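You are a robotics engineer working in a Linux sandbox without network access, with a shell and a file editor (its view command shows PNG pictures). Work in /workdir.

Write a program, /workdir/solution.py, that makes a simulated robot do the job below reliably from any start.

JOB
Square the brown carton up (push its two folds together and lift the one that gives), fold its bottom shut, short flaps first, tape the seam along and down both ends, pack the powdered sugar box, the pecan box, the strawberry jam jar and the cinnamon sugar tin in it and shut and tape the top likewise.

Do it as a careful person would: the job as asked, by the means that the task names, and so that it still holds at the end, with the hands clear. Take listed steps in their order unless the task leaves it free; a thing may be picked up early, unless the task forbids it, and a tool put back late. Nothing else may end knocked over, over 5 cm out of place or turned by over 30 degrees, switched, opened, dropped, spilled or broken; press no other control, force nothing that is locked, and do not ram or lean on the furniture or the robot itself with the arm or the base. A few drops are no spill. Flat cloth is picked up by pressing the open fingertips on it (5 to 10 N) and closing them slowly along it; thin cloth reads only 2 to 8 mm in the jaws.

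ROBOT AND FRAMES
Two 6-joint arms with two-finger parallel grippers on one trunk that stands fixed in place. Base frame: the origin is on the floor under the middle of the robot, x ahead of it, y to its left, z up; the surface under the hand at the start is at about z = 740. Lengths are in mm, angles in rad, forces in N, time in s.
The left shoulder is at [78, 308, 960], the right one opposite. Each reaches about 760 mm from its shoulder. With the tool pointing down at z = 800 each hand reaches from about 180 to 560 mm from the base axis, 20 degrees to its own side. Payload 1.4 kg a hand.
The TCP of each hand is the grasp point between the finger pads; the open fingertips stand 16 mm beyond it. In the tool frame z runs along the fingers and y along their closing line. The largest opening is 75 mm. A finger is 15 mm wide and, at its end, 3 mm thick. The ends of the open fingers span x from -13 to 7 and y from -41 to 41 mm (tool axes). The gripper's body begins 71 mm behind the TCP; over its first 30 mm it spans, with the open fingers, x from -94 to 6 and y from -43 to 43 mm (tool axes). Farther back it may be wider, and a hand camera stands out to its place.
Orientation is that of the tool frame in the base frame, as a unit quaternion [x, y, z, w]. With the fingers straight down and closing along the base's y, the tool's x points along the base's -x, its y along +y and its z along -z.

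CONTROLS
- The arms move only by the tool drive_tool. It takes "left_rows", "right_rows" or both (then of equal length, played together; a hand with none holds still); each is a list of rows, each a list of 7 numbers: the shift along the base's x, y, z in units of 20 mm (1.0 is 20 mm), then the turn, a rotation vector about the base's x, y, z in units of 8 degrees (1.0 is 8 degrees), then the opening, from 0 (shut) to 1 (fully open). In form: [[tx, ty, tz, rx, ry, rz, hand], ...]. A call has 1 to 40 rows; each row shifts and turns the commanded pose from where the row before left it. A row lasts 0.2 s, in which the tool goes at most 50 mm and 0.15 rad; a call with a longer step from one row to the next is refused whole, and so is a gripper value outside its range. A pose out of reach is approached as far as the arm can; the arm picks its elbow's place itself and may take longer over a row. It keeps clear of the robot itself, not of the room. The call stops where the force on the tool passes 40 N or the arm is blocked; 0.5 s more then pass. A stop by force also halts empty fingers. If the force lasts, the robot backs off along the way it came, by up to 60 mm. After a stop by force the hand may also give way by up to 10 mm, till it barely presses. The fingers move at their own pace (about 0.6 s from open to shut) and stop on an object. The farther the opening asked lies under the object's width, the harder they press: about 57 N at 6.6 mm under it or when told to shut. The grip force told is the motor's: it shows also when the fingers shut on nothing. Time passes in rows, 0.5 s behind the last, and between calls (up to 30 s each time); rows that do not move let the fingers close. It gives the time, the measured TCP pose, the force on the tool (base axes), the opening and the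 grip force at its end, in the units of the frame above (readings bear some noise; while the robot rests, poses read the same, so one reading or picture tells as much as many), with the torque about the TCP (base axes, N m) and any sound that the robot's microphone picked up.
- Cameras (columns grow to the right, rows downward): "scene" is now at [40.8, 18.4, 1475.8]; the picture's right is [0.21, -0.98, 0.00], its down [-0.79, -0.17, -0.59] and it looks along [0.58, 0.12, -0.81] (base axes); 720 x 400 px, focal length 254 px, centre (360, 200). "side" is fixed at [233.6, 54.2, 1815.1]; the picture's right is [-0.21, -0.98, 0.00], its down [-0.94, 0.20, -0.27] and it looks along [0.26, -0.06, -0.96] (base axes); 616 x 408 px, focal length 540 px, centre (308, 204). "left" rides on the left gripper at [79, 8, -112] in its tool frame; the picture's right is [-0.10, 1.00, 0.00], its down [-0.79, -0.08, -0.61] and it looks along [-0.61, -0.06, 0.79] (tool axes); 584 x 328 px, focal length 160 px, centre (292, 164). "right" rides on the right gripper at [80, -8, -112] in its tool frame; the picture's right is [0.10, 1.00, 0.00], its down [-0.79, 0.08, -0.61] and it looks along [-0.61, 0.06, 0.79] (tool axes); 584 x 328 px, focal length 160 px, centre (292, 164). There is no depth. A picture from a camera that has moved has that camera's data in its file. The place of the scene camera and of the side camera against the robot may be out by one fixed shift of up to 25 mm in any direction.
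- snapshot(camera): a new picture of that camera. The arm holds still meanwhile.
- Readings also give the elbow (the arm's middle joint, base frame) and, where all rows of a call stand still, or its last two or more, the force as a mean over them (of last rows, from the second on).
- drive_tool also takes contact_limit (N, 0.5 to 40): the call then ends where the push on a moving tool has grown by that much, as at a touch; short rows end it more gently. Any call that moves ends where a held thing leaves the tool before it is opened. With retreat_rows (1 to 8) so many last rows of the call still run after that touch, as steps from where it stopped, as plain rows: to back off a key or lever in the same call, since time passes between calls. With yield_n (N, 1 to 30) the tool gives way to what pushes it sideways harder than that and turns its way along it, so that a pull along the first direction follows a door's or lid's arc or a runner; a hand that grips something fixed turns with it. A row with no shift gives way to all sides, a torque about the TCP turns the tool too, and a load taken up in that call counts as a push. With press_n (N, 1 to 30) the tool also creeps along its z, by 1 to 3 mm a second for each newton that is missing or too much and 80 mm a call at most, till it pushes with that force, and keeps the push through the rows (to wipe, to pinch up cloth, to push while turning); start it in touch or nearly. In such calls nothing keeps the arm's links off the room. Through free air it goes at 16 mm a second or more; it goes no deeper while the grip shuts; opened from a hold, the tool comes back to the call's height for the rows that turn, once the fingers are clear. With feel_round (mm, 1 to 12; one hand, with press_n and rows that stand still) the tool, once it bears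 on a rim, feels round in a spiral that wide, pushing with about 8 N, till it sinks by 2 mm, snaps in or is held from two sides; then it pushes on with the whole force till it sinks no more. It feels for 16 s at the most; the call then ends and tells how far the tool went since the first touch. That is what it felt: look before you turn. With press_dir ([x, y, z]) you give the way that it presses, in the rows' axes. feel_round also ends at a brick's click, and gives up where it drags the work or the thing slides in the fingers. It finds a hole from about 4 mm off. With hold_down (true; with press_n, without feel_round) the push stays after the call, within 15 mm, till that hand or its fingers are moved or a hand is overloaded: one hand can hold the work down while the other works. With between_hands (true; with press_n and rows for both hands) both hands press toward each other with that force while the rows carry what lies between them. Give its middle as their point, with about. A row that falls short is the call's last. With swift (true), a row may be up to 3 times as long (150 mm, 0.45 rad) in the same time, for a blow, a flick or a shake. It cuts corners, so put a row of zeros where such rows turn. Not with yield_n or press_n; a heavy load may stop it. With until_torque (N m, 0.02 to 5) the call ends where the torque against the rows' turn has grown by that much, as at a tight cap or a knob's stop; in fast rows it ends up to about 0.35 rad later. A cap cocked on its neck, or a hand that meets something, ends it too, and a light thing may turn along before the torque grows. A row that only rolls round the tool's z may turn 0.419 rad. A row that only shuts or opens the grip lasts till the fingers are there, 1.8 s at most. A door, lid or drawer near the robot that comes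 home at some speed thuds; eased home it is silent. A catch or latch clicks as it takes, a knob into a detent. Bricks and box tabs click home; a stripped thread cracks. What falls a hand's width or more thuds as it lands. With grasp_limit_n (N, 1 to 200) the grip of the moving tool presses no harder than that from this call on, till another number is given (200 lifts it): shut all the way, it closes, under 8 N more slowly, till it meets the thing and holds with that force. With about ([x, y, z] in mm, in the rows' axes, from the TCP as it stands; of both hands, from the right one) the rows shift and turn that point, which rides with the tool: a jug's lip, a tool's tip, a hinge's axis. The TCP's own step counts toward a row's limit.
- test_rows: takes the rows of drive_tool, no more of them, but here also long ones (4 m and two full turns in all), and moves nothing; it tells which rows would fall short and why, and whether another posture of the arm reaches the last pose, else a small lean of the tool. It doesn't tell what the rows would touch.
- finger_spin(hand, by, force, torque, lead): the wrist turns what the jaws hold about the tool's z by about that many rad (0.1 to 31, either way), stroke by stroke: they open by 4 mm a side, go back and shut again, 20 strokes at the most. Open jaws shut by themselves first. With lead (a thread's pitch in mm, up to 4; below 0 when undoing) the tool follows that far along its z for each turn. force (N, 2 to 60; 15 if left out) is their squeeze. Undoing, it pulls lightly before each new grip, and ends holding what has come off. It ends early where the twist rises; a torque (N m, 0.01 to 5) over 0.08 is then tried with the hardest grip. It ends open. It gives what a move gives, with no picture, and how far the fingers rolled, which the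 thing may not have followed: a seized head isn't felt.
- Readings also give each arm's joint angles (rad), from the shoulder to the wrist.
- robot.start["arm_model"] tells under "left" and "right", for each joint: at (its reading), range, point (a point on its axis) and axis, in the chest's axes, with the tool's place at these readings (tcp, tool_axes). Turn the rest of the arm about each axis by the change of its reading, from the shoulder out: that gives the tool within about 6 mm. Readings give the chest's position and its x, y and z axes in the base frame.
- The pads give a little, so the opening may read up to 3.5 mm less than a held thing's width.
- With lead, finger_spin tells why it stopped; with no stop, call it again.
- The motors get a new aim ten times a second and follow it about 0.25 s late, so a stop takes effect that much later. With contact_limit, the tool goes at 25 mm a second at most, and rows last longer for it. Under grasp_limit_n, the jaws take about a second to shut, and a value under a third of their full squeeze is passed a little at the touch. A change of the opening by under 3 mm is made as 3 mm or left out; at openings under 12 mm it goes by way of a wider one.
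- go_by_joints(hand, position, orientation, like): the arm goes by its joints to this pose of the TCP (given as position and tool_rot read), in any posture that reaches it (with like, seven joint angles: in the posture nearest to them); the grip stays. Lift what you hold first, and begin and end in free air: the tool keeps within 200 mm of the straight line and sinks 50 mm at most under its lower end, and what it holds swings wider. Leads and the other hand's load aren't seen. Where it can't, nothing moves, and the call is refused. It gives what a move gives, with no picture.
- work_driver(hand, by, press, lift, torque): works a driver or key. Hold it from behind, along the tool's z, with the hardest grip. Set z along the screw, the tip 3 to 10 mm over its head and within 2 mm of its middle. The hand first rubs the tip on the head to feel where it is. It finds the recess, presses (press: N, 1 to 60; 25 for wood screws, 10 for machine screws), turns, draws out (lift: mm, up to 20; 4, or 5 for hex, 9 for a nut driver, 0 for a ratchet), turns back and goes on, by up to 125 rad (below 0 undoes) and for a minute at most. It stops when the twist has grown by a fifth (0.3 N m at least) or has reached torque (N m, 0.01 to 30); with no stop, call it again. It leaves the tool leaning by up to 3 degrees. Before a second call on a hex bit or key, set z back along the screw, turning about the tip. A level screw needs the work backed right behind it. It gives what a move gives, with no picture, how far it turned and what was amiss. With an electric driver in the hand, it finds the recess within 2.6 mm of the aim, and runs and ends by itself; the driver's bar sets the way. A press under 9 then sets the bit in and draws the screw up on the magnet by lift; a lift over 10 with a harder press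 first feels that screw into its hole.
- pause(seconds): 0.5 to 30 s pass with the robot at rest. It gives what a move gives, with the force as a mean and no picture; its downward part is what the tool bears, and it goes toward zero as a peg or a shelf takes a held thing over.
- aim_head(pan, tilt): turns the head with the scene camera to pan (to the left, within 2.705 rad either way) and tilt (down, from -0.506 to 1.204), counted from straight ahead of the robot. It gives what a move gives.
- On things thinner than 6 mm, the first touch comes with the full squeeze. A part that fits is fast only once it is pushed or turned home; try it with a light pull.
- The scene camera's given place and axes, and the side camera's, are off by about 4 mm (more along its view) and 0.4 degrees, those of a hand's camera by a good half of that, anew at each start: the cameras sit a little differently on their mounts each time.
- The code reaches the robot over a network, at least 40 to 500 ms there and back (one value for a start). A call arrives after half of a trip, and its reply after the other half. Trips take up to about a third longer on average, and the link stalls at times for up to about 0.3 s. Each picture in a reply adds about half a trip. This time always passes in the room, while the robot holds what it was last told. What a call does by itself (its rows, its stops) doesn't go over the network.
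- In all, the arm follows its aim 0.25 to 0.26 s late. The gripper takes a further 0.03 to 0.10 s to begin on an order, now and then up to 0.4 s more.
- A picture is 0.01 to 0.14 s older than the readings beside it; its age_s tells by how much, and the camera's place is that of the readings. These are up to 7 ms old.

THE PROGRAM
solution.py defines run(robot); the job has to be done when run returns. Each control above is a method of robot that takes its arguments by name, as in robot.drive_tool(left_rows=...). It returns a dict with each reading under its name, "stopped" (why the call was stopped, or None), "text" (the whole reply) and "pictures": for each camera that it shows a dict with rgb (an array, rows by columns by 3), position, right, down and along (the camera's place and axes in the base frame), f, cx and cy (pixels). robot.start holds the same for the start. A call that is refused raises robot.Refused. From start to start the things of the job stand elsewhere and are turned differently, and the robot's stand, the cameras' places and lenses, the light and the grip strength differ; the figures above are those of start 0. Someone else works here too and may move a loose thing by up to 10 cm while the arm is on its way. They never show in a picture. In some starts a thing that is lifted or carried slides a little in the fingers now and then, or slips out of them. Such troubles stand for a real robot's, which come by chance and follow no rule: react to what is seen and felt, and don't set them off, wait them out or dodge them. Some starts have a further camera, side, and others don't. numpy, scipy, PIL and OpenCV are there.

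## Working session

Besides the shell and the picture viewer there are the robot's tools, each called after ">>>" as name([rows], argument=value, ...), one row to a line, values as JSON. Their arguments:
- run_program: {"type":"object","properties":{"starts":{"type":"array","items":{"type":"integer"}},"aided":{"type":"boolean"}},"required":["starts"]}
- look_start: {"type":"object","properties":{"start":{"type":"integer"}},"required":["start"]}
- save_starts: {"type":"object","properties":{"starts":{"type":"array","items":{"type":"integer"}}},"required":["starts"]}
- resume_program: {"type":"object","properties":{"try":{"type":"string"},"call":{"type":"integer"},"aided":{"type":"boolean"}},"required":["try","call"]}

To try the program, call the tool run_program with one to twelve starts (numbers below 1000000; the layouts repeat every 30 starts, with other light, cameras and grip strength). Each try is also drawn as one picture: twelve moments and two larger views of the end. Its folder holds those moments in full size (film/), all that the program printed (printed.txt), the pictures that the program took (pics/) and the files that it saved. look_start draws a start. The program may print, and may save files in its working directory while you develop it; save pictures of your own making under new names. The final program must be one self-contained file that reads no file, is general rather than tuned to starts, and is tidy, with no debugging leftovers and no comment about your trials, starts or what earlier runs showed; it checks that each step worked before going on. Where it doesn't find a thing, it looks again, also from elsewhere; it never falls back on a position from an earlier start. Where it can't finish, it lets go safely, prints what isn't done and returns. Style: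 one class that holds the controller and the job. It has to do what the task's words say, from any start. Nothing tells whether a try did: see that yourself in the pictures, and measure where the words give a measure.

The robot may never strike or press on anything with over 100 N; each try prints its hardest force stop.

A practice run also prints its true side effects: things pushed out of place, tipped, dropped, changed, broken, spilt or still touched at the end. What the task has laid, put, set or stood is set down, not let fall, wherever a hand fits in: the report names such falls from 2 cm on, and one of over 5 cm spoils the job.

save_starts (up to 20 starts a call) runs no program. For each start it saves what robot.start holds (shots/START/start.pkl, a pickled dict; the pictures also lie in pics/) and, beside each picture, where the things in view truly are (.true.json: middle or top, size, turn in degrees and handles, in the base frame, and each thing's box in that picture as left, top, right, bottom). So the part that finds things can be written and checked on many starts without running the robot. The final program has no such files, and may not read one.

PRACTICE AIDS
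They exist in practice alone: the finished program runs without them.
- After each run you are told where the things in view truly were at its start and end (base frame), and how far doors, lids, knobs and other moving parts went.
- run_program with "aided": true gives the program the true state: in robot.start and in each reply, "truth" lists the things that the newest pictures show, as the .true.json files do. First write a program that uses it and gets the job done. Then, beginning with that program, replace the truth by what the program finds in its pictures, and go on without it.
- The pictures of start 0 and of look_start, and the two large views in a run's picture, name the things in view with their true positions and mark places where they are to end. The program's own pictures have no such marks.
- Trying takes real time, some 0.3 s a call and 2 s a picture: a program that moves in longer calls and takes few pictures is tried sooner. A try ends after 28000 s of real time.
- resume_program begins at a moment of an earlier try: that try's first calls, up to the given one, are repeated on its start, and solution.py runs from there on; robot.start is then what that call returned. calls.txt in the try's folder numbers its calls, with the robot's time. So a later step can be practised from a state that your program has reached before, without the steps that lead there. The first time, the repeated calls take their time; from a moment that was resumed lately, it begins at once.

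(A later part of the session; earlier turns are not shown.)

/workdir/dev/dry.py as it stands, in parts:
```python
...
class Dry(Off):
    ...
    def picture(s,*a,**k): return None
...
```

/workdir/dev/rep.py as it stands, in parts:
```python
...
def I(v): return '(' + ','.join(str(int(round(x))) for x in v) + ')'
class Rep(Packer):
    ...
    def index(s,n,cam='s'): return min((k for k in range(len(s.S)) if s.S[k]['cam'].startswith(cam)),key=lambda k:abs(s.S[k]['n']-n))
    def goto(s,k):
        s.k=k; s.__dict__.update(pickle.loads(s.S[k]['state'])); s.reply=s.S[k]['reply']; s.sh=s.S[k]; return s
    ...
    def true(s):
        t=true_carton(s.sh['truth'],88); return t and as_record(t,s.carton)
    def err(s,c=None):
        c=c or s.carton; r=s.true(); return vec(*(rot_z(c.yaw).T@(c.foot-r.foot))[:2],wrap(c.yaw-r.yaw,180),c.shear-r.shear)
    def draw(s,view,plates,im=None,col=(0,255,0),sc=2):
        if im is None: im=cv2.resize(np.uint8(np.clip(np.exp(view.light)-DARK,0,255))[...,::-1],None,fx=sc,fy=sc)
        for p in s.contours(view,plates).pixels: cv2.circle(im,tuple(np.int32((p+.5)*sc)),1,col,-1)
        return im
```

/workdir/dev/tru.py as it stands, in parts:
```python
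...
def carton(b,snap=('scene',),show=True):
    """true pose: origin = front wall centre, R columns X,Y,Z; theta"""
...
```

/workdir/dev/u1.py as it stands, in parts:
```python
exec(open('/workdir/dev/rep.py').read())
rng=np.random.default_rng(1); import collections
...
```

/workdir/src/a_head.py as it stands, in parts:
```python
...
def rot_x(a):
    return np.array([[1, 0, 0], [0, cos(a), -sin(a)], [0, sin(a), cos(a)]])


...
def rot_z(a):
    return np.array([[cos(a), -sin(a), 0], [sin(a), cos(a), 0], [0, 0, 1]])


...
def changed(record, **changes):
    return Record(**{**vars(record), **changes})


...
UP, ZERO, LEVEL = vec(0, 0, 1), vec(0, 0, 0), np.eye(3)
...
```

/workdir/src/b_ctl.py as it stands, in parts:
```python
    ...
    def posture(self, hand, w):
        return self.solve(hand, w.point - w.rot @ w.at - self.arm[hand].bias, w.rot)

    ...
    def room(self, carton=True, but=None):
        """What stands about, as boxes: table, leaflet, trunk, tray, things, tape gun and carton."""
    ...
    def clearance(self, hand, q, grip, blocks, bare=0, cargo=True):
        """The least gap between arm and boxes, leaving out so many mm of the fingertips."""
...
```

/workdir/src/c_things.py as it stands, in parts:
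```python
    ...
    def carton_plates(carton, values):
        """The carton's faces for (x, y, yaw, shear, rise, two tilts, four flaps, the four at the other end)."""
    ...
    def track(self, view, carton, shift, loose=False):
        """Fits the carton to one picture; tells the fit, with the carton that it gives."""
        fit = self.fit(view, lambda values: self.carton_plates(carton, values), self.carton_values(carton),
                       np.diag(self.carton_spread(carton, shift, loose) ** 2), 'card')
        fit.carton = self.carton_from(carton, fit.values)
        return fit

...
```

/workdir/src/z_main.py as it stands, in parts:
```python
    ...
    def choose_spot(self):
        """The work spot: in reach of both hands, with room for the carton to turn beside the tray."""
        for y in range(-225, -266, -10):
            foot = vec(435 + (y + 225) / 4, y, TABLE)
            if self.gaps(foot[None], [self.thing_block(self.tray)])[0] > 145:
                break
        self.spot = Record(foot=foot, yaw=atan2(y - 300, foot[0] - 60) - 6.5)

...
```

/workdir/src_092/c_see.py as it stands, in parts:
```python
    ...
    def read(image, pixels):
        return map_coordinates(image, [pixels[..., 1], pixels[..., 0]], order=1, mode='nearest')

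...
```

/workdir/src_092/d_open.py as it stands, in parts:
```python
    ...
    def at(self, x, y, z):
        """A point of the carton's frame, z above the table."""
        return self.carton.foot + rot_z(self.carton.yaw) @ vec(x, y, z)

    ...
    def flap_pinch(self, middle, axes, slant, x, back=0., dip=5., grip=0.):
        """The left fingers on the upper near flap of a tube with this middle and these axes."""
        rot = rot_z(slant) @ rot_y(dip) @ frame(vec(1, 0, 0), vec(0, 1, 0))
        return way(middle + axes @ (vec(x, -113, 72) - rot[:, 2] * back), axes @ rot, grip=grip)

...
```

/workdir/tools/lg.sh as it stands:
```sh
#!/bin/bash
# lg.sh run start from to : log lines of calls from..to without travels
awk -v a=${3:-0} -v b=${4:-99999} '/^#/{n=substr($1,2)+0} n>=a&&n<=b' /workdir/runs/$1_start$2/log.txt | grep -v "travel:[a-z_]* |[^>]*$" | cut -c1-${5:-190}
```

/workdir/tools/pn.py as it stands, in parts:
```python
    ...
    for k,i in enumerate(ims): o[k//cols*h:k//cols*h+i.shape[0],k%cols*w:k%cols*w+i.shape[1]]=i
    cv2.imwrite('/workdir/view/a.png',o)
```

```bash
cd /workdir; tools/lg.sh 093 39 28 135 190
```

```text
#39 slide_flat:14 r(50,-58,15) e(0,1,9) F(0,0,-11) w0 | c 431,-357,6 yaw -118 th 2 
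#40 let_go:slide_flat r(61,-23,66) e(2,1,1) F(0,0,1) w0 | c 431,-357,6 yaw -118 th 2 
  #42 look s68 err(2,12,0,1) 
  #51 look s72 l52 r60 l(-76,-22,43)d(-18,4,-2) r(149,-24,47)d(0,1,1) err(4,13,0,0) 
  #58 look s72 l62 r59 l(-59,-27,40)d(-5,1,-2) r(150,-27,45)d(-1,-3,-1) err(3,12,0,0) 
#60 slide_flat:14 l(-9,-44,25) e(2,7,19) F(3,5,-10) w0 r(177,5,14) e(-8,-7,8) F(2,1,-10) w0 | c 432,-384,6 yaw -105 th 2 
#61 let_go:slide_flat l(-53,-16,85) e(-1,3,10) F(2,1,-2) w0 r(138,-29,66) e(-3,0,1) F(0,0,0) w0 | c 431,-384,6 yaw -105 th 2 
  #64 look s71 err(3,10,0,1) 
   choose_press 4 None
  #70 look s79 r62 r(61,-23,48)d(0,2,2) err(2,10,0,1) 
#71 slide_flat:14 r(90,-41,17) e(-1,2,11) F(1,0,-13) w0 | c 409,-407,6 yaw -105 th 2 
#72 let_go:slide_flat r(59,-23,70) e(-1,1,2) F(0,0,-3) w0 | c 409,-407,6 yaw -105 th 2 
  #74 look s70 err(3,10,0,1) 
  #81 look s66 l63 r69 l(-113,-4,52)d(7,-5,-5) r(255,-1,67)d(-6,0,1) err(4,9,0,1) 
  #89 look s70 l65 r77 l(-120,-1,22)d(-3,0,-6) r(260,0,33)d(-2,-1,0) err(4,9,0,0) 
#91 skim:2 l(-118,0,-2) e(2,0,1) F(0,0,-2) w0 r(263,0,15) e(2,0,7) F(0,1,-4) w11 | c 409,-407,6 yaw -105 th 2 
#92 skim:4 l(-108,4,-4) e(-8,4,-2) F(2,1,-5) w0 r(244,-1,14) e(9,-1,-1) F(-2,1,-7) w11 | c 409,-407,6 yaw -105 th 2 
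#93 carry:2 l(-103,2,0) e(-3,2,2) F(9,1,-6) w0 r(239,-1,16) e(-1,-1,6) F(-11,1,-3) w10 | c 410,-407,6 yaw -105 th 2 
#94 carry:2 l(-107,1,5) e(-7,2,7) F(16,1,-5) w0 r(226,-9,37) e(-11,-7,4) F(-16,1,-2) w10 | c 409,-397,16 yaw -106 th 10 
#95 carry:2 l(-110,6,-1) e(-10,6,1) F(8,1,-6) w0 r(183,-9,118) e(-15,-8,10) F(-6,1,-2) w11 | c 416,-377,57 yaw -107 th 49 
#96 carry:2 l(-112,7,-3) e(-12,7,0) F(5,1,-6) w0 r(85,-3,149) e(-9,-1,1) F(-2,0,-12) w11 | c 431,-331,75 yaw -107 th 94 
#97 bend_over:4 l(-253,0,151) e(-3,0,1) F(1,1,-1) w0 | c 432,-331,73 yaw -108 th 95 
#98 bend_over:6 r(-1,-2,108) e(6,0,4) F(-3,1,-15) w11 | c 440,-294,53 yaw -109 th 135 
#99 bend_over:8 r(66,-5,147) e(-5,-3,0) F(-1,0,-5) w11 | c 431,-325,71 yaw -108 th 106 
#100 let_go:bend_over r(80,-3,199) e(-1,2,2) F(-1,0,-3) w11 | c 425,-344,73 yaw -108 th 84 
  #103 look s65 err(3,8,1,0) 
== stand the carton up 0 (call 103)
  #109 look s63 l66 l(-99,-128,149)d(6,11,-10) err(4,6,2,1) 
  #115 look s64 l69 l(-98,-143,159)d(0,1,-3) err(4,7,1,1) 
#116 stand_up:9 l(-14,-112,145) e(-2,1,-1) F(2,1,0) w60 | c 423,-349,72 yaw -107 th 79 
#117 pinch_flap:1 l(-12,-111,150) e(1,3,4) F(-3,-2,0) w32 | c 422,-349,86 yaw -108 th 71 up[13,1,99] bB=7
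!! TROUBLE the left fingers have missed the flap
#118 withdraw:10 l(-14,-108,150) e(-2,2,0) F(1,0,0) w52 | c 420,-360,69 yaw -108 th 70 
#119 let_go:withdraw l(-74,-134,174) e(0,-1,-6) F(1,1,0) w52 | c 413,-341,74 yaw -110 th 73 
  #121 look s44 err(60,47,87,-69) 
== square the carton up 1 (call 121)
   choose_press -5 None
!! TROUBLE the carton does not show as it should
#129 let_go:withdraw r(58,-41,137) e(0,1,1) F(0,0,-1) w0 | c 506,-103,96 yaw -159 th 69 up[-2,-24,97] 
  #131 look s47 err(-74,284,70,14) WRONG SHAPE 
== fold the short bottom flaps 0 (call 131)
#133 travel:take_ends l(-169,-203,59) e(-16,-59,-106) F(-1,2,3) w0 r(396,-453,240) e(244,-355,68) F(-45,62,-72) w74 | c 506,-103,96 yaw -159 th 69 up[-3,-24,97]   >>stopped in row 2 (left ha
!! TROUBLE stopped in row 2 (left hand): the force on the tool passed its limit at 40 N 
#134 let_go:withdraw r(388,-481,327) e(0,-7,1) F(-1,1,-3) w74 | c 506,-103,96 yaw -159 th 69 up[-2,-24,97] 
#135 let_go:withdraw l(-177,-214,47) e(44,6,-69) F(-16,-9,18) w0 r(388,-482,327) e(0,-7,1) F(-1,2,-2) w74 | c 506,-103,96 yaw -159 th 69 up[-2,-24,97]   >>stopped in row 5 (left hand): the f
  #138 look s48 err(-71,286,70,13) WRONG SHAPE 
== fold the short bottom flaps 1 (call 138)
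```

```bash
cd /workdir; cat > dev/u3.py <<'E'
exec(open('/workdir/dev/rep.py').read())
P=Rep('093_39'); P.goto(P.index(121)); v=P.picture('scene'); old=P.carton; r=P.true()
print('old',I(old.foot),old.yaw,old.shear,'true',I(r.foot),r.yaw,r.shear, P.sh['head'])
ims=[]
for sh in (old.shear,2,20,35,50,65,78,88):
    for shift in (8,30):
        f=P.track(v,changed(old,shear=sh),shift); print(round(sh),shift,f.points,round(f.share,2),round(f.score,1),I(P.err(f.carton)))
f=P.track(v,changed(old,shear=r.shear,foot=r.foot,yaw=r.yaw),8); print('true',f.points,round(f.share,2),round(f.score,1),I(P.err(f.carton)))
im=P.draw(v,P.carton_plates(f.carton,f.values))
cv2.imwrite('view/a.png',im[150:700,500:1400])
E
python3 dev/u3.py
```

```text
old (432,-343,740) -105.70904973771266 80.79493337270515 true (510,-151,740) -155.55794397929162 72.2 [-0.25, 0.949]
81 8 151 0.19 -41.3 (213,-25,50,6)
81 30 158 0.23 -38.0 (237,-67,59,14)
2 8 91 0.2 -23.1 (204,-25,50,-70)
2 30 95 0.3 -17.0 (217,-29,65,-70)
20 8 116 0.21 -28.3 (202,-27,49,-53)
20 30 110 0.33 -17.8 (231,-27,65,-47)
35 8 143 0.25 -30.7 (209,-12,46,-33)
35 30 114 0.31 -19.1 (215,-23,63,-37)
50 8 143 0.25 -30.9 (217,-13,47,-22)
50 30 145 0.24 -32.6 (209,-47,64,-23)
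65 8 153 0.19 -42.6 (201,-18,47,-1)
65 30 152 0.25 -35.4 (197,-78,64,-2)
78 8 157 0.18 -43.6 (212,-27,50,5)
78 30 159 0.23 -41.5 (222,-102,67,11)
88 8 154 0.19 -45.0 (208,-59,57,12)
88 30 158 0.24 -39.4 (260,-71,60,21)
true 132 0.5 -14.6 (-14,25,-1,-2)
```

View /workdir/view/a.png

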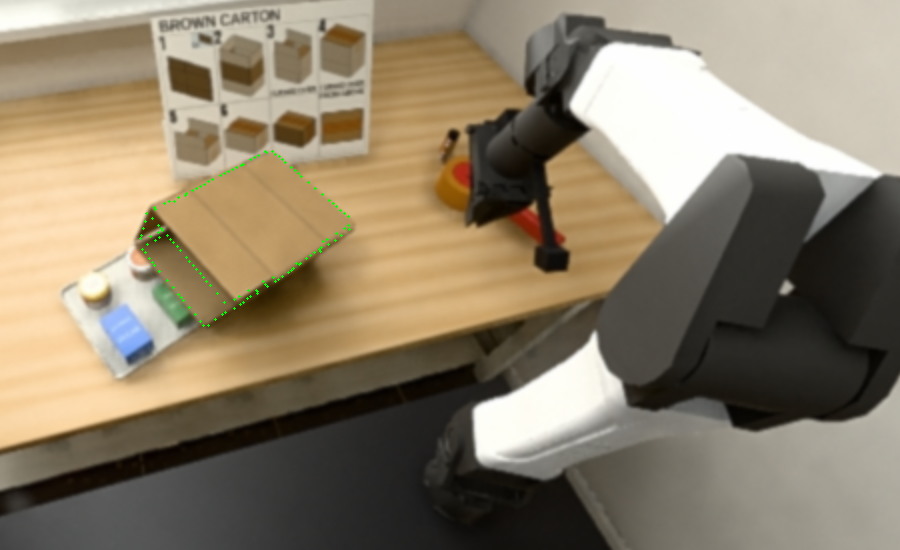

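```bash
cd /workdir; n=$(grep -B3 "missed the flap" runs/093_start38/log.txt | grep -o "^#[0-9]*" | tail -1 | tr -d '#'); tools/lg.sh 093 38 $((n-22)) $((n+32)) 170; cat src/g_flip.py
```

```text
#103 carry:2 l(-103,1,-1) e(-3,1,0) F(4,1,-6) w0 r(72,-4,143) e(-17,-3,-3) F(-1,-1,-9) w11 | c 441,-281,74 yaw -89 th 101 
#104 bend_over:4 l(-251,2,150) e(-1,2,0) F(0,0,0) w0 | c 441,-280,72 yaw -89 th 101 
#105 bend_over:6 r(-1,-4,107) e(15,-3,6) F(-5,2,-17) w11 | c 438,-244,53 yaw -90 th 135 
#106 bend_over:8 r(53,-6,142) e(-8,-5,-2) F(1,0,-1) w11 | c 437,-267,71 yaw -90 th 106 
#107 let_go:bend_over r(67,-7,191) e(-1,-1,-1) F(0,0,-1) w11 | c 437,-290,74 yaw -91 th 85 
  #110 look s70 err(8,11,0,2) 
== stand the carton up 0 (call 110)
   choose_pinch -12 (22, -55, 14)
  #116 look s69 l62 l(-116,-140,162)d(6,3,-8) err(7,11,0,2) 
  #122 look s69 l68 l(-121,-143,163)d(4,-1,-2) err(7,11,0,2) 
#124 stand_up:9 l(-47,-112,145) e(0,1,-1) F(0,0,0) w60 | c 444,-324,65 yaw -90 th 61 
#125 pinch_flap:1 l(-48,-112,145) e(-1,1,-1) F(1,0,0) w0 | c 444,-324,65 yaw -90 th 61 
!! TROUBLE the left fingers have missed the flap
#126 let_go:withdraw l(-106,-134,185) e(0,2,-1) F(-1,-1,0) w0 | c 444,-324,65 yaw -90 th 61 
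  #128 look s70 err(7,10,0,2) 
== square the carton up 1 (call 128)
  #137 look s68 l66 r63 l(-114,-1,49)d(7,1,0) r(206,20,178)d(6,0,0) err(6,10,1,1) 
  #144 look s69 l68 r61 l(-122,0,23)d(0,1,1) r(187,0,149)d(1,0,-1) err(6,10,0,1) 
#145 skim:2 l(-122,-2,3) e(-2,-2,6) F(2,1,-3) w0 | c 444,-324,65 yaw -90 th 61 
#146 skim:4 l(-104,0,3) e(-2,0,0) F(1,0,-4) w0 | c 444,-327,65 yaw -90 th 62 
#147 push_folds:10 r(164,-2,133) e(2,-2,2) F(-1,1,-1) w11 | c 444,-323,68 yaw -90 th 66 
#148 carry:2 l(-104,0,3) e(-1,0,0) F(4,0,-6) w0 r(139,-2,142) e(-25,-2,15) F(-1,0,-3) w11 | c 445,-310,72 yaw -90 th 76 
#149 carry:2 l(-104,0,3) e(-1,0,-1) F(3,0,-6) w0 r(68,-16,139) e(-2,-14,-18) F(-2,0,-4) w11 | c 441,-277,71 yaw -93 th 108 
#150 bend_over:4 l(-252,2,150) e(-2,2,0) F(1,0,-1) w0 | c 440,-276,70 yaw -93 th 108 
#151 bend_over:6 r(-9,-26,106) e(19,-23,-8) F(-5,3,-16) w11 | c 443,-231,53 yaw -95 th 135 
#152 bend_over:8 r(47,-11,147) e(-3,-8,-9) F(0,0,1) w11 | c 443,-243,73 yaw -98 th 98 
#153 let_go:bend_over r(59,-11,197) e(-3,-1,0) F(1,0,1) w11 | c 441,-253,74 yaw -98 th 89 
  #156 look s69 err(4,11,1,1) 
== stand the carton up 1 (call 156)
  #162 look s69 l71 l(-106,-144,163)d(4,-1,-6) err(4,11,1,1) 

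    # ------------------------------------------------------------------ turning the carton over

    def on_ends(self, y, z, out=0., squeeze=0.):
        """A corner of a fingertip of each hand on the carton's end walls, so that it can swing between them."""
        rot = frame(self.along(-.46, .66, -.6), self.along(.15, -.67, -.74))
        finger = -np.sign(rot[:, 1] @ self.along(1, 0, 0)) * (OPEN / 2 + 3)
        return dict(
            left=way(self.at(-104 - out, y, z), self.tool(8, 56, 90), (-9, 0, 16), 0, self.along(squeeze, 0, 0)),
            right=way(self.at(104 + out, y, z), rot, (-9, finger, 16), OPEN, self.along(-squeeze, 0, 0)))

    def between(self, pace, *stages):
        self.go(pace, **{hand: [stage[hand] for stage in stages] for hand in HANDS})

    def on_walls(self, foot, facing, half, out=0., squeeze=0.):
        """A fingertip of each hand on opposite walls; the right one's wall looks toward `facing`."""
        swing, z = .4 * (facing - self.spot.yaw), self.carton.hinge - 20
        left, right = (foot + rot_z(facing) @ p for p in (vec(-half - out, -42, z), vec(half + out, 0, z - 8)))
        line, heading = unit(right - left) * squeeze, self.spot.yaw + swing
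        return dict(left=way(left, tool(heading, 53 + z / 7.5, heading + 180), TIP, 0, line),
                    right=way(right, tool(heading + 135, 33, heading - 45), TIP, 0, -line))

    def bring_to_spot(self, quarters):
        """Slides the shut carton onto the work spot between two fingertips, with a quarter turn or none."""
        carton, spot = self.carton, self.spot
        facing = spot.yaw - 90 * quarters + wrap(carton.yaw - spot.yaw, 90)
        half = 104 if abs(wrap(facing - carton.yaw, 180)) < 45 else 74
        self.line_up(**self.on_walls(carton.foot, facing, half, 30))
        carton = self.carton
        facing += wrap(carton.yaw - facing, 90)
        self.between(5, self.on_walls(carton.foot, facing, half))
        self.go(rows=4, **self.on_walls(carton.foot, facing, half, squeeze=4))
        self.between(7, *(self.on_walls(carton.foot + (spot.foot - carton.foot) * u, facing + (spot.yaw - facing) * u,
                                        half, squeeze=4) for u in np.linspace(0, 1, 2 + 6 * quarters)[1:]))
        self.carton = changed(carton, foot=spot.foot, yaw=carton.yaw + spot.yaw - facing)
        self.let_go(left=rot_z(spot.yaw) @ vec(-40, 0, 10), right=rot_z(spot.yaw) @ vec(35, -35, 50))
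        self.look()

    def centre_shut(self):
        """Brings the shut carton back to the work spot, lengthwise, if it has strayed."""
        for _ in range(4):
            self.carton.yaw = self.spot.yaw + wrap(self.carton.yaw - self.spot.yaw, 180)
            if not self.astray(20, 6):
                return
            self.bring_to_spot(int(abs(self.carton.yaw - self.spot.yaw) > 45))
        raise Trouble('the carton does not come to the work spot')

    def take_ends(self, y, z):
        for hand, w in self.on_ends(y - 15, z + 45, 45).items():
            self.travel(hand, w)
        self.between(15, self.on_ends(y, z, 25))
        self.line_up(**self.on_ends(y, z, 25))
        self.between(5, self.on_ends(y, z))
        self.go(rows=6, **self.on_ends(y, z, squeeze=4.5))

    def leave_ends(self, y, z):
        self.go(rows=4, **self.on_ends(y, z))
        self.between(8, self.on_ends(y, z, 22), self.on_ends(-40, max(130, z), 35))
        self.park(*HANDS)

    def centre_open(self):
        """Slides the open carton back to the work spot if it has strayed."""
        for _ in range(2):
            if self.astray(20, 6):
                self.take_ends(0, self.carton.hinge - 30)
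                self.carton = changed(self.carton, foot=self.spot.foot, yaw=self.spot.yaw)
                self.between(4, self.on_ends(0, self.carton.hinge - 30, squeeze=4.5))
                self.leave_ends(0, self.carton.hinge - 30)
                self.look()

    def turn_over(self):
        """Lifts the carton below its middle, so that it swings over, and rolls it down on its edge."""
        if not self.carton.hinge:
            return self.stand_up()
        self.centre_shut()
        self.take_ends(-22, 84)
        self.between(6, self.on_ends(-70, 158, squeeze=4.5))
        for stop in ((-66, 135), (-40, 130), (-10, 119), (22, 98)):
            self.between(4, self.on_ends(*stop, squeeze=4.5))
        self.carton = changed(self.carton, hinge=HINGE_UPRIGHT, flaps=STRAIGHT, under=SHUT, taped=False)
        self.leave_ends(22, 98)
        self.look(anyhow=True)
```

```bash
cd /workdir; cat > dev/u4.py <<'E'
exec(open('/workdir/dev/rep.py').read())
for run,n in (('093_38',111),('093_39',104),('092_56',100)):
    P=Rep(run); k=[k for k,s in enumerate(P.S) if s['who'].startswith('stand_up')][0]; P.goto(k)
    P.choose_spot(); c=P.carton; print(run,I(c.foot),round(c.yaw),round(c.shear),'edge',P.edge,'spot',I(P.spot.foot), 'first', I(pickle.loads(P.S[3]['state'])['carton'].foot))
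    middle, axes = P.at(0, 0, 74), rot_z(P.carton.yaw)
    upright = P.spot.foot + UP * 127, rot_z(P.spot.yaw) @ rot_x(-90)
    B=P.room(carton=False)[1:]
    for dip,x,slant in product((5,14,25),(-15,-35,-55),(22,30,38,46)):
        ws=[P.flap_pinch(middle, axes, slant, x, 85, dip + 3, 60),P.flap_pinch(middle, axes, slant, x, 0, dip),P.flap_pinch(*upright, slant, x, 0, 0)]
        o=[]
        for w in ws:
            q,m=P.posture('left',w); cl=[P.clearance('left',q,w.grip,[b],25,False) for b in B]; o.append(f'm{m:.0f} c{min(cl):.0f}@{np.argmin(cl)}')
        if x==-35 or slant==30: print(dip,x,slant,*o,I(P.posture('left',ws[0])[0]),I(P.posture('left',ws[1])[0]),sep=' | ')
E
python3 dev/u4.py
```

```text
093_38 (448,-292,740) -91 87 edge 284.0 spot (435,-225,740) first (570,-274,740)
5 | -15 | 30 | m21 c-29@1 | m28 c-18@1 | m18 c155@1 | (-73,43,121,-66,13,88) | (-71,58,96,-59,10,89)
5 | -35 | 22 | m16 c-23@1 | m23 c-5@1 | m29 c154@4 | (-67,41,129,-71,-1,90) | (-67,54,104,-64,-1,90)
5 | -35 | 30 | m18 c-29@1 | m25 c-19@1 | m22 c170@1 | (-72,41,126,-69,12,88) | (-70,55,102,-62,10,89)
5 | -35 | 38 | m21 c-29@1 | m27 c-31@1 | m13 c150@1 | (-77,43,122,-66,24,86) | (-73,57,98,-60,20,88)
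5 | -35 | 46 | m26 c-31@1 | m31 c-36@1 | m-8 c98@1 | (-81,45,115,-61,36,84) | (-75,59,93,-56,30,87)
5 | -55 | 30 | m15 c-29@1 | m21 c-19@1 | m26 c168@4 | (-71,40,131,-73,11,88) | (-69,53,108,-66,9,89)
14 | -15 | 30 | m34 c-12@1 | m33 c-4@1 | m18 c155@1 | (-73,36,118,-46,12,86) | (-71,53,95,-44,10,87)
14 | -35 | 22 | m30 c-12@1 | m30 c8@1 | m29 c154@4 | (-67,32,126,-51,-1,90) | (-67,49,104,-48,-1,90)
14 | -35 | 30 | m33 c-12@1 | m32 c-5@1 | m22 c170@1 | (-72,33,123,-49,11,87) | (-70,50,101,-47,9,88)
14 | -35 | 38 | m37 c-12@1 | m35 c-17@1 | m13 c150@1 | (-76,35,119,-45,23,83) | (-73,52,97,-44,19,85)
14 | -35 | 46 | m42 c-12@1 | m34 c-25@1 | m-8 c98@1 | (-80,38,112,-40,34,78) | (-75,54,92,-40,29,82)
14 | -55 | 30 | m31 c-12@1 | m32 c-5@1 | m26 c168@4 | (-71,30,129,-51,10,87) | (-69,47,107,-50,8,88)
25 | -15 | 30 | m36 c-6@1 | m33 c-4@1 | m18 c155@1 | (-72,31,109,-21,10,84) | (-71,49,89,-23,9,86)
25 | -35 | 22 | m29 c4@1 | m30 c16@1 | m29 c154@4 | (-67,26,117,-25,-1,91) | (-67,45,98,-28,-1,90)
25 | -35 | 30 | m35 c-6@1 | m34 c-4@1 | m22 c170@1 | (-72,27,114,-23,10,85) | (-70,46,96,-27,8,86)
25 | -35 | 38 | m41 c-6@1 | m34 c-9@1 | m13 c150@1 | (-75,30,110,-20,20,79) | (-72,48,92,-23,18,81)
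25 | -35 | 46 | m40 c-6@1 | m31 c-9@1 | m-8 c98@1 | (-79,33,103,-14,30,72) | (-74,50,86,-18,27,77)
25 | -55 | 30 | m35 c-6@1 | m34 c-3@1 | m26 c168@4 | (-71,24,120,-25,9,85) | (-69,43,102,-30,8,86)
093_39 (435,-342,740) -107 84 edge 288.0 spot (425,-265,740) first (503,-325,740)
5 | -15 | 30 | m20 c-1@1 | m26 c3@1 | m9 c123@1 | (-64,44,120,-66,-13,92) | (-67,58,95,-58,-11,91)
5 | -35 | 22 | m20 c25@1 | m25 c22@1 | m23 c147@4 | (-57,43,122,-66,-28,94) | (-62,56,100,-60,-23,92)
5 | -35 | 30 | m18 c3@1 | m25 c8@1 | m16 c147@1 | (-62,42,124,-68,-15,92) | (-65,56,100,-61,-12,91)
5 | -35 | 38 | m18 c-18@1 | m25 c-2@1 | m0 c104@1 | (-68,42,124,-68,-2,90) | (-68,57,99,-60,-1,90)
5 | -35 | 46 | m19 c-29@1 | m27 c-16@1 | m-20 c89@1 | (-73,43,121,-67,11,88) | (-71,58,96,-59,9,89)
5 | -55 | 30 | m16 c6@1 | m22 c13@1 | m21 c164@1 | (-60,41,128,-70,-17,92) | (-63,54,104,-64,-14,91)
14 | -15 | 30 | m24 c17@1 | m25 c18@1 | m9 c123@1 | (-65,36,117,-46,-12,94) | (-67,53,94,-43,-10,93)
14 | -35 | 22 | m19 c47@1 | m22 c37@1 | m23 c147@4 | (-58,35,120,-45,-26,99) | (-62,51,99,-44,-22,96)
14 | -35 | 30 | m23 c23@1 | m24 c22@1 | m16 c147@1 | (-63,34,121,-48,-14,94) | (-65,51,99,-46,-12,93)
14 | -35 | 38 | m27 c-11@1 | m27 c10@1 | m0 c104@1 | (-68,34,121,-48,-1,90) | (-68,52,98,-45,-1,90)
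14 | -35 | 46 | m31 c-12@1 | m30 c-1@1 | m-20 c89@1 | (-72,35,119,-47,11,87) | (-71,53,95,-44,9,88)
14 | -55 | 30 | m22 c26@1 | m24 c26@1 | m21 c164@1 | (-61,32,125,-49,-16,95) | (-63,49,104,-48,-13,93)
25 | -15 | 30 | m22 c22@1 | m23 c37@1 | m9 c123@1 | (-65,31,108,-21,-11,96) | (-67,50,88,-23,-9,94)
25 | -35 | 22 | m14 c52@1 | m18 c60@1 | m23 c147@4 | (-59,29,110,-19,-23,103) | (-63,47,93,-24,-20,100)
25 | -35 | 30 | m21 c28@1 | m22 c43@1 | m16 c147@1 | (-63,29,112,-22,-12,97) | (-65,47,94,-25,-11,95)
25 | -35 | 38 | m27 c7@1 | m27 c20@1 | m0 c104@1 | (-68,29,112,-23,-1,91) | (-68,48,92,-25,-1,91)
25 | -35 | 46 | m32 c-6@1 | m31 c-0@1 | m-20 c89@1 | (-72,31,109,-21,9,85) | (-70,49,90,-24,8,86)
25 | -55 | 30 | m20 c34@1 | m22 c49@1 | m21 c164@1 | (-61,26,116,-23,-14,98) | (-64,45,99,-27,-12,96)
092_56 (405,-255,740) -93 76 edge 340.0 spot (435,-225,740) first (537,-256,740)
5 | -15 | 30 | m12 c-29@1 | m18 c-31@1 | m18 c155@1 | (-77,38,136,-75,14,88) | (-74,51,113,-69,11,89)
5 | -35 | 22 | m7 c-28@1 | m14 c-30@1 | m29 c150@5 | (-69,36,143,-80,-1,90) | (-70,48,120,-74,-1,90)
5 | -35 | 30 | m9 c-29@1 | m15 c-30@1 | m22 c167@5 | (-76,36,140,-78,13,88) | (-73,49,118,-72,10,89)
5 | -35 | 38 | m13 c-29@1 | m18 c-31@1 | m14 c150@1 | (-81,38,136,-75,26,86) | (-76,50,115,-70,21,88)
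5 | -35 | 46 | m18 c-31@1 | m21 c-31@1 | m-8 c98@1 | (-85,39,130,-69,38,84) | (-78,52,110,-66,31,87)
5 | -55 | 30 | m6 c-29@1 | m12 c-29@1 | m26 c169@5 | (-74,35,145,-82,12,88) | (-72,47,123,-76,9,89)
14 | -15 | 30 | m27 c-12@1 | m30 c-27@1 | m18 c155@1 | (-76,28,133,-53,13,86) | (-74,45,112,-53,11,87)
14 | -35 | 22 | m20 c-12@1 | m27 c-24@1 | m29 c150@5 | (-69,24,140,-57,-1,90) | (-70,42,120,-58,-1,90)
14 | -35 | 30 | m22 c-12@1 | m30 c-28@1 | m22 c167@5 | (-75,25,138,-56,12,86) | (-73,43,118,-56,10,88)
14 | -35 | 38 | m27 c-12@1 | m33 c-27@1 | m14 c150@1 | (-80,27,133,-52,24,82) | (-76,44,114,-53,20,85)
14 | -35 | 46 | m33 c-12@1 | m36 c-25@1 | m-8 c98@1 | (-84,30,127,-46,36,77) | (-78,46,110,-49,30,82)
14 | -55 | 30 | m17 c-12@1 | m28 c-28@1 | m26 c169@5 | (-74,23,143,-58,11,87) | (-72,40,123,-59,9,88)
25 | -15 | 30 | m34 c-6@1 | m32 c-9@1 | m18 c155@1 | (-76,21,124,-27,11,84) | (-73,40,107,-32,10,85)
25 | -35 | 22 | m27 c-6@1 | m27 c-9@1 | m29 c150@5 | (-70,16,131,-30,-1,91) | (-70,36,115,-36,-1,90)
25 | -35 | 30 | m31 c-6@1 | m32 c-9@1 | m22 c167@5 | (-75,18,129,-28,10,84) | (-73,37,113,-35,9,86)
25 | -35 | 38 | m35 c-6@1 | m37 c-9@1 | m14 c150@1 | (-79,20,125,-25,21,78) | (-75,39,110,-32,18,81)
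25 | -35 | 46 | m42 c-6@1 | m40 c-9@1 | m-8 c98@1 | (-83,24,118,-19,31,71) | (-77,41,105,-27,27,76)
25 | -55 | 30 | m26 c-6@1 | m31 c-9@1 | m26 c169@5 | (-73,14,134,-30,10,85) | (-72,34,118,-37,8,86)
```

```bash
cd /workdir; grep -n -B6 -A3 "left the tool" runs/092_start33/log.txt | cut -c1-330 | head -30; grep -l "left the tool" runs/*/calls.txt runs/*/log.txt runs/*/printed.txt 2>/dev/null | tr '\n' ' '; ls runs/093_start38; grep -i "left the tool" runs/093_start38/calls.txt | cut -c1-300
```

```text
166-  #280 look s61 l75 r(172,-2,-13)d(-4,-6,7) l(-113,20,154)d(-2,2,-2) R(172,1,-18) err(4,0,0,0) 
167-!! TROUBLE the carton is not where it was
168-#281 let_go:withdraw r(171,-3,56) e(-1,-1,0) F(0,-1,1) w22 R(172,1,51) | c 415,-213,126 yaw -62 th 89 
169-#282 let_go:withdraw l(-172,22,212) e(-2,-1,3) F(2,0,-1) w0 R(171,-2,50) | c 415,-213,126 yaw -62 th 89 
170-  #285 look s61 R(26,-247,-71) err(5,0,0,-1) 
171-== tape the bottom 2 (call 285)
172:#286 travel:bring_gun l(-620,239,253) e(-2,0,3) F(0,0,-1) w0 r(152,15,3) e(7,15,17) F(0,-2,-2) w0 R(422,-54,-71) | c 392,-172,126 yaw -65 th 89   >>heard: thud  >>stopped in row 17 (right hand): the held thing left the tool; the commanded pose is now the measured one
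173:!! TROUBLE stopped in row 17 (right hand): the held thing left the tool; the commanded pose is now the measured one
174-#287 let_go:withdraw r(158,-47,234) e(0,-1,0) F(0,0,0) w0 | c 392,-172,126 yaw -65 th 89 
175-  #289 look s62 err(5,0,0,-1) 
176-== tape the bottom 3 (call 289)
runs/075_start10/log.txt runs/075_start3/log.txt runs/076_start3/log.txt runs/079_start3/log.txt runs/090_start3/log.txt runs/092_start33/log.txt runs/093_start38/log.txt runs/093_start44/log.txt runs/093_start47/log.txt runs/033_start0/printed.txt runs/046_start0/printed.txt runs/092_start33/printed.txt runs/093_start38/printed.txt runs/093_start44/printed.txt runs/093_start47/printed.txt calls.txt
film
film.png
log.txt
marks.json
pics
printed.txt
shots.pkl
solution.py
state110.pkl
state128.pkl
state156.pkl
state172.pkl
state189.pkl
state205.pkl
state24.pkl
state271.pkl
state312.pkl
state349.pkl
state386.pkl
state423.pkl
state466.pkl
state5.pkl
state503.pkl
state541.pkl
state558.pkl
state596.pkl
state634.pkl
```

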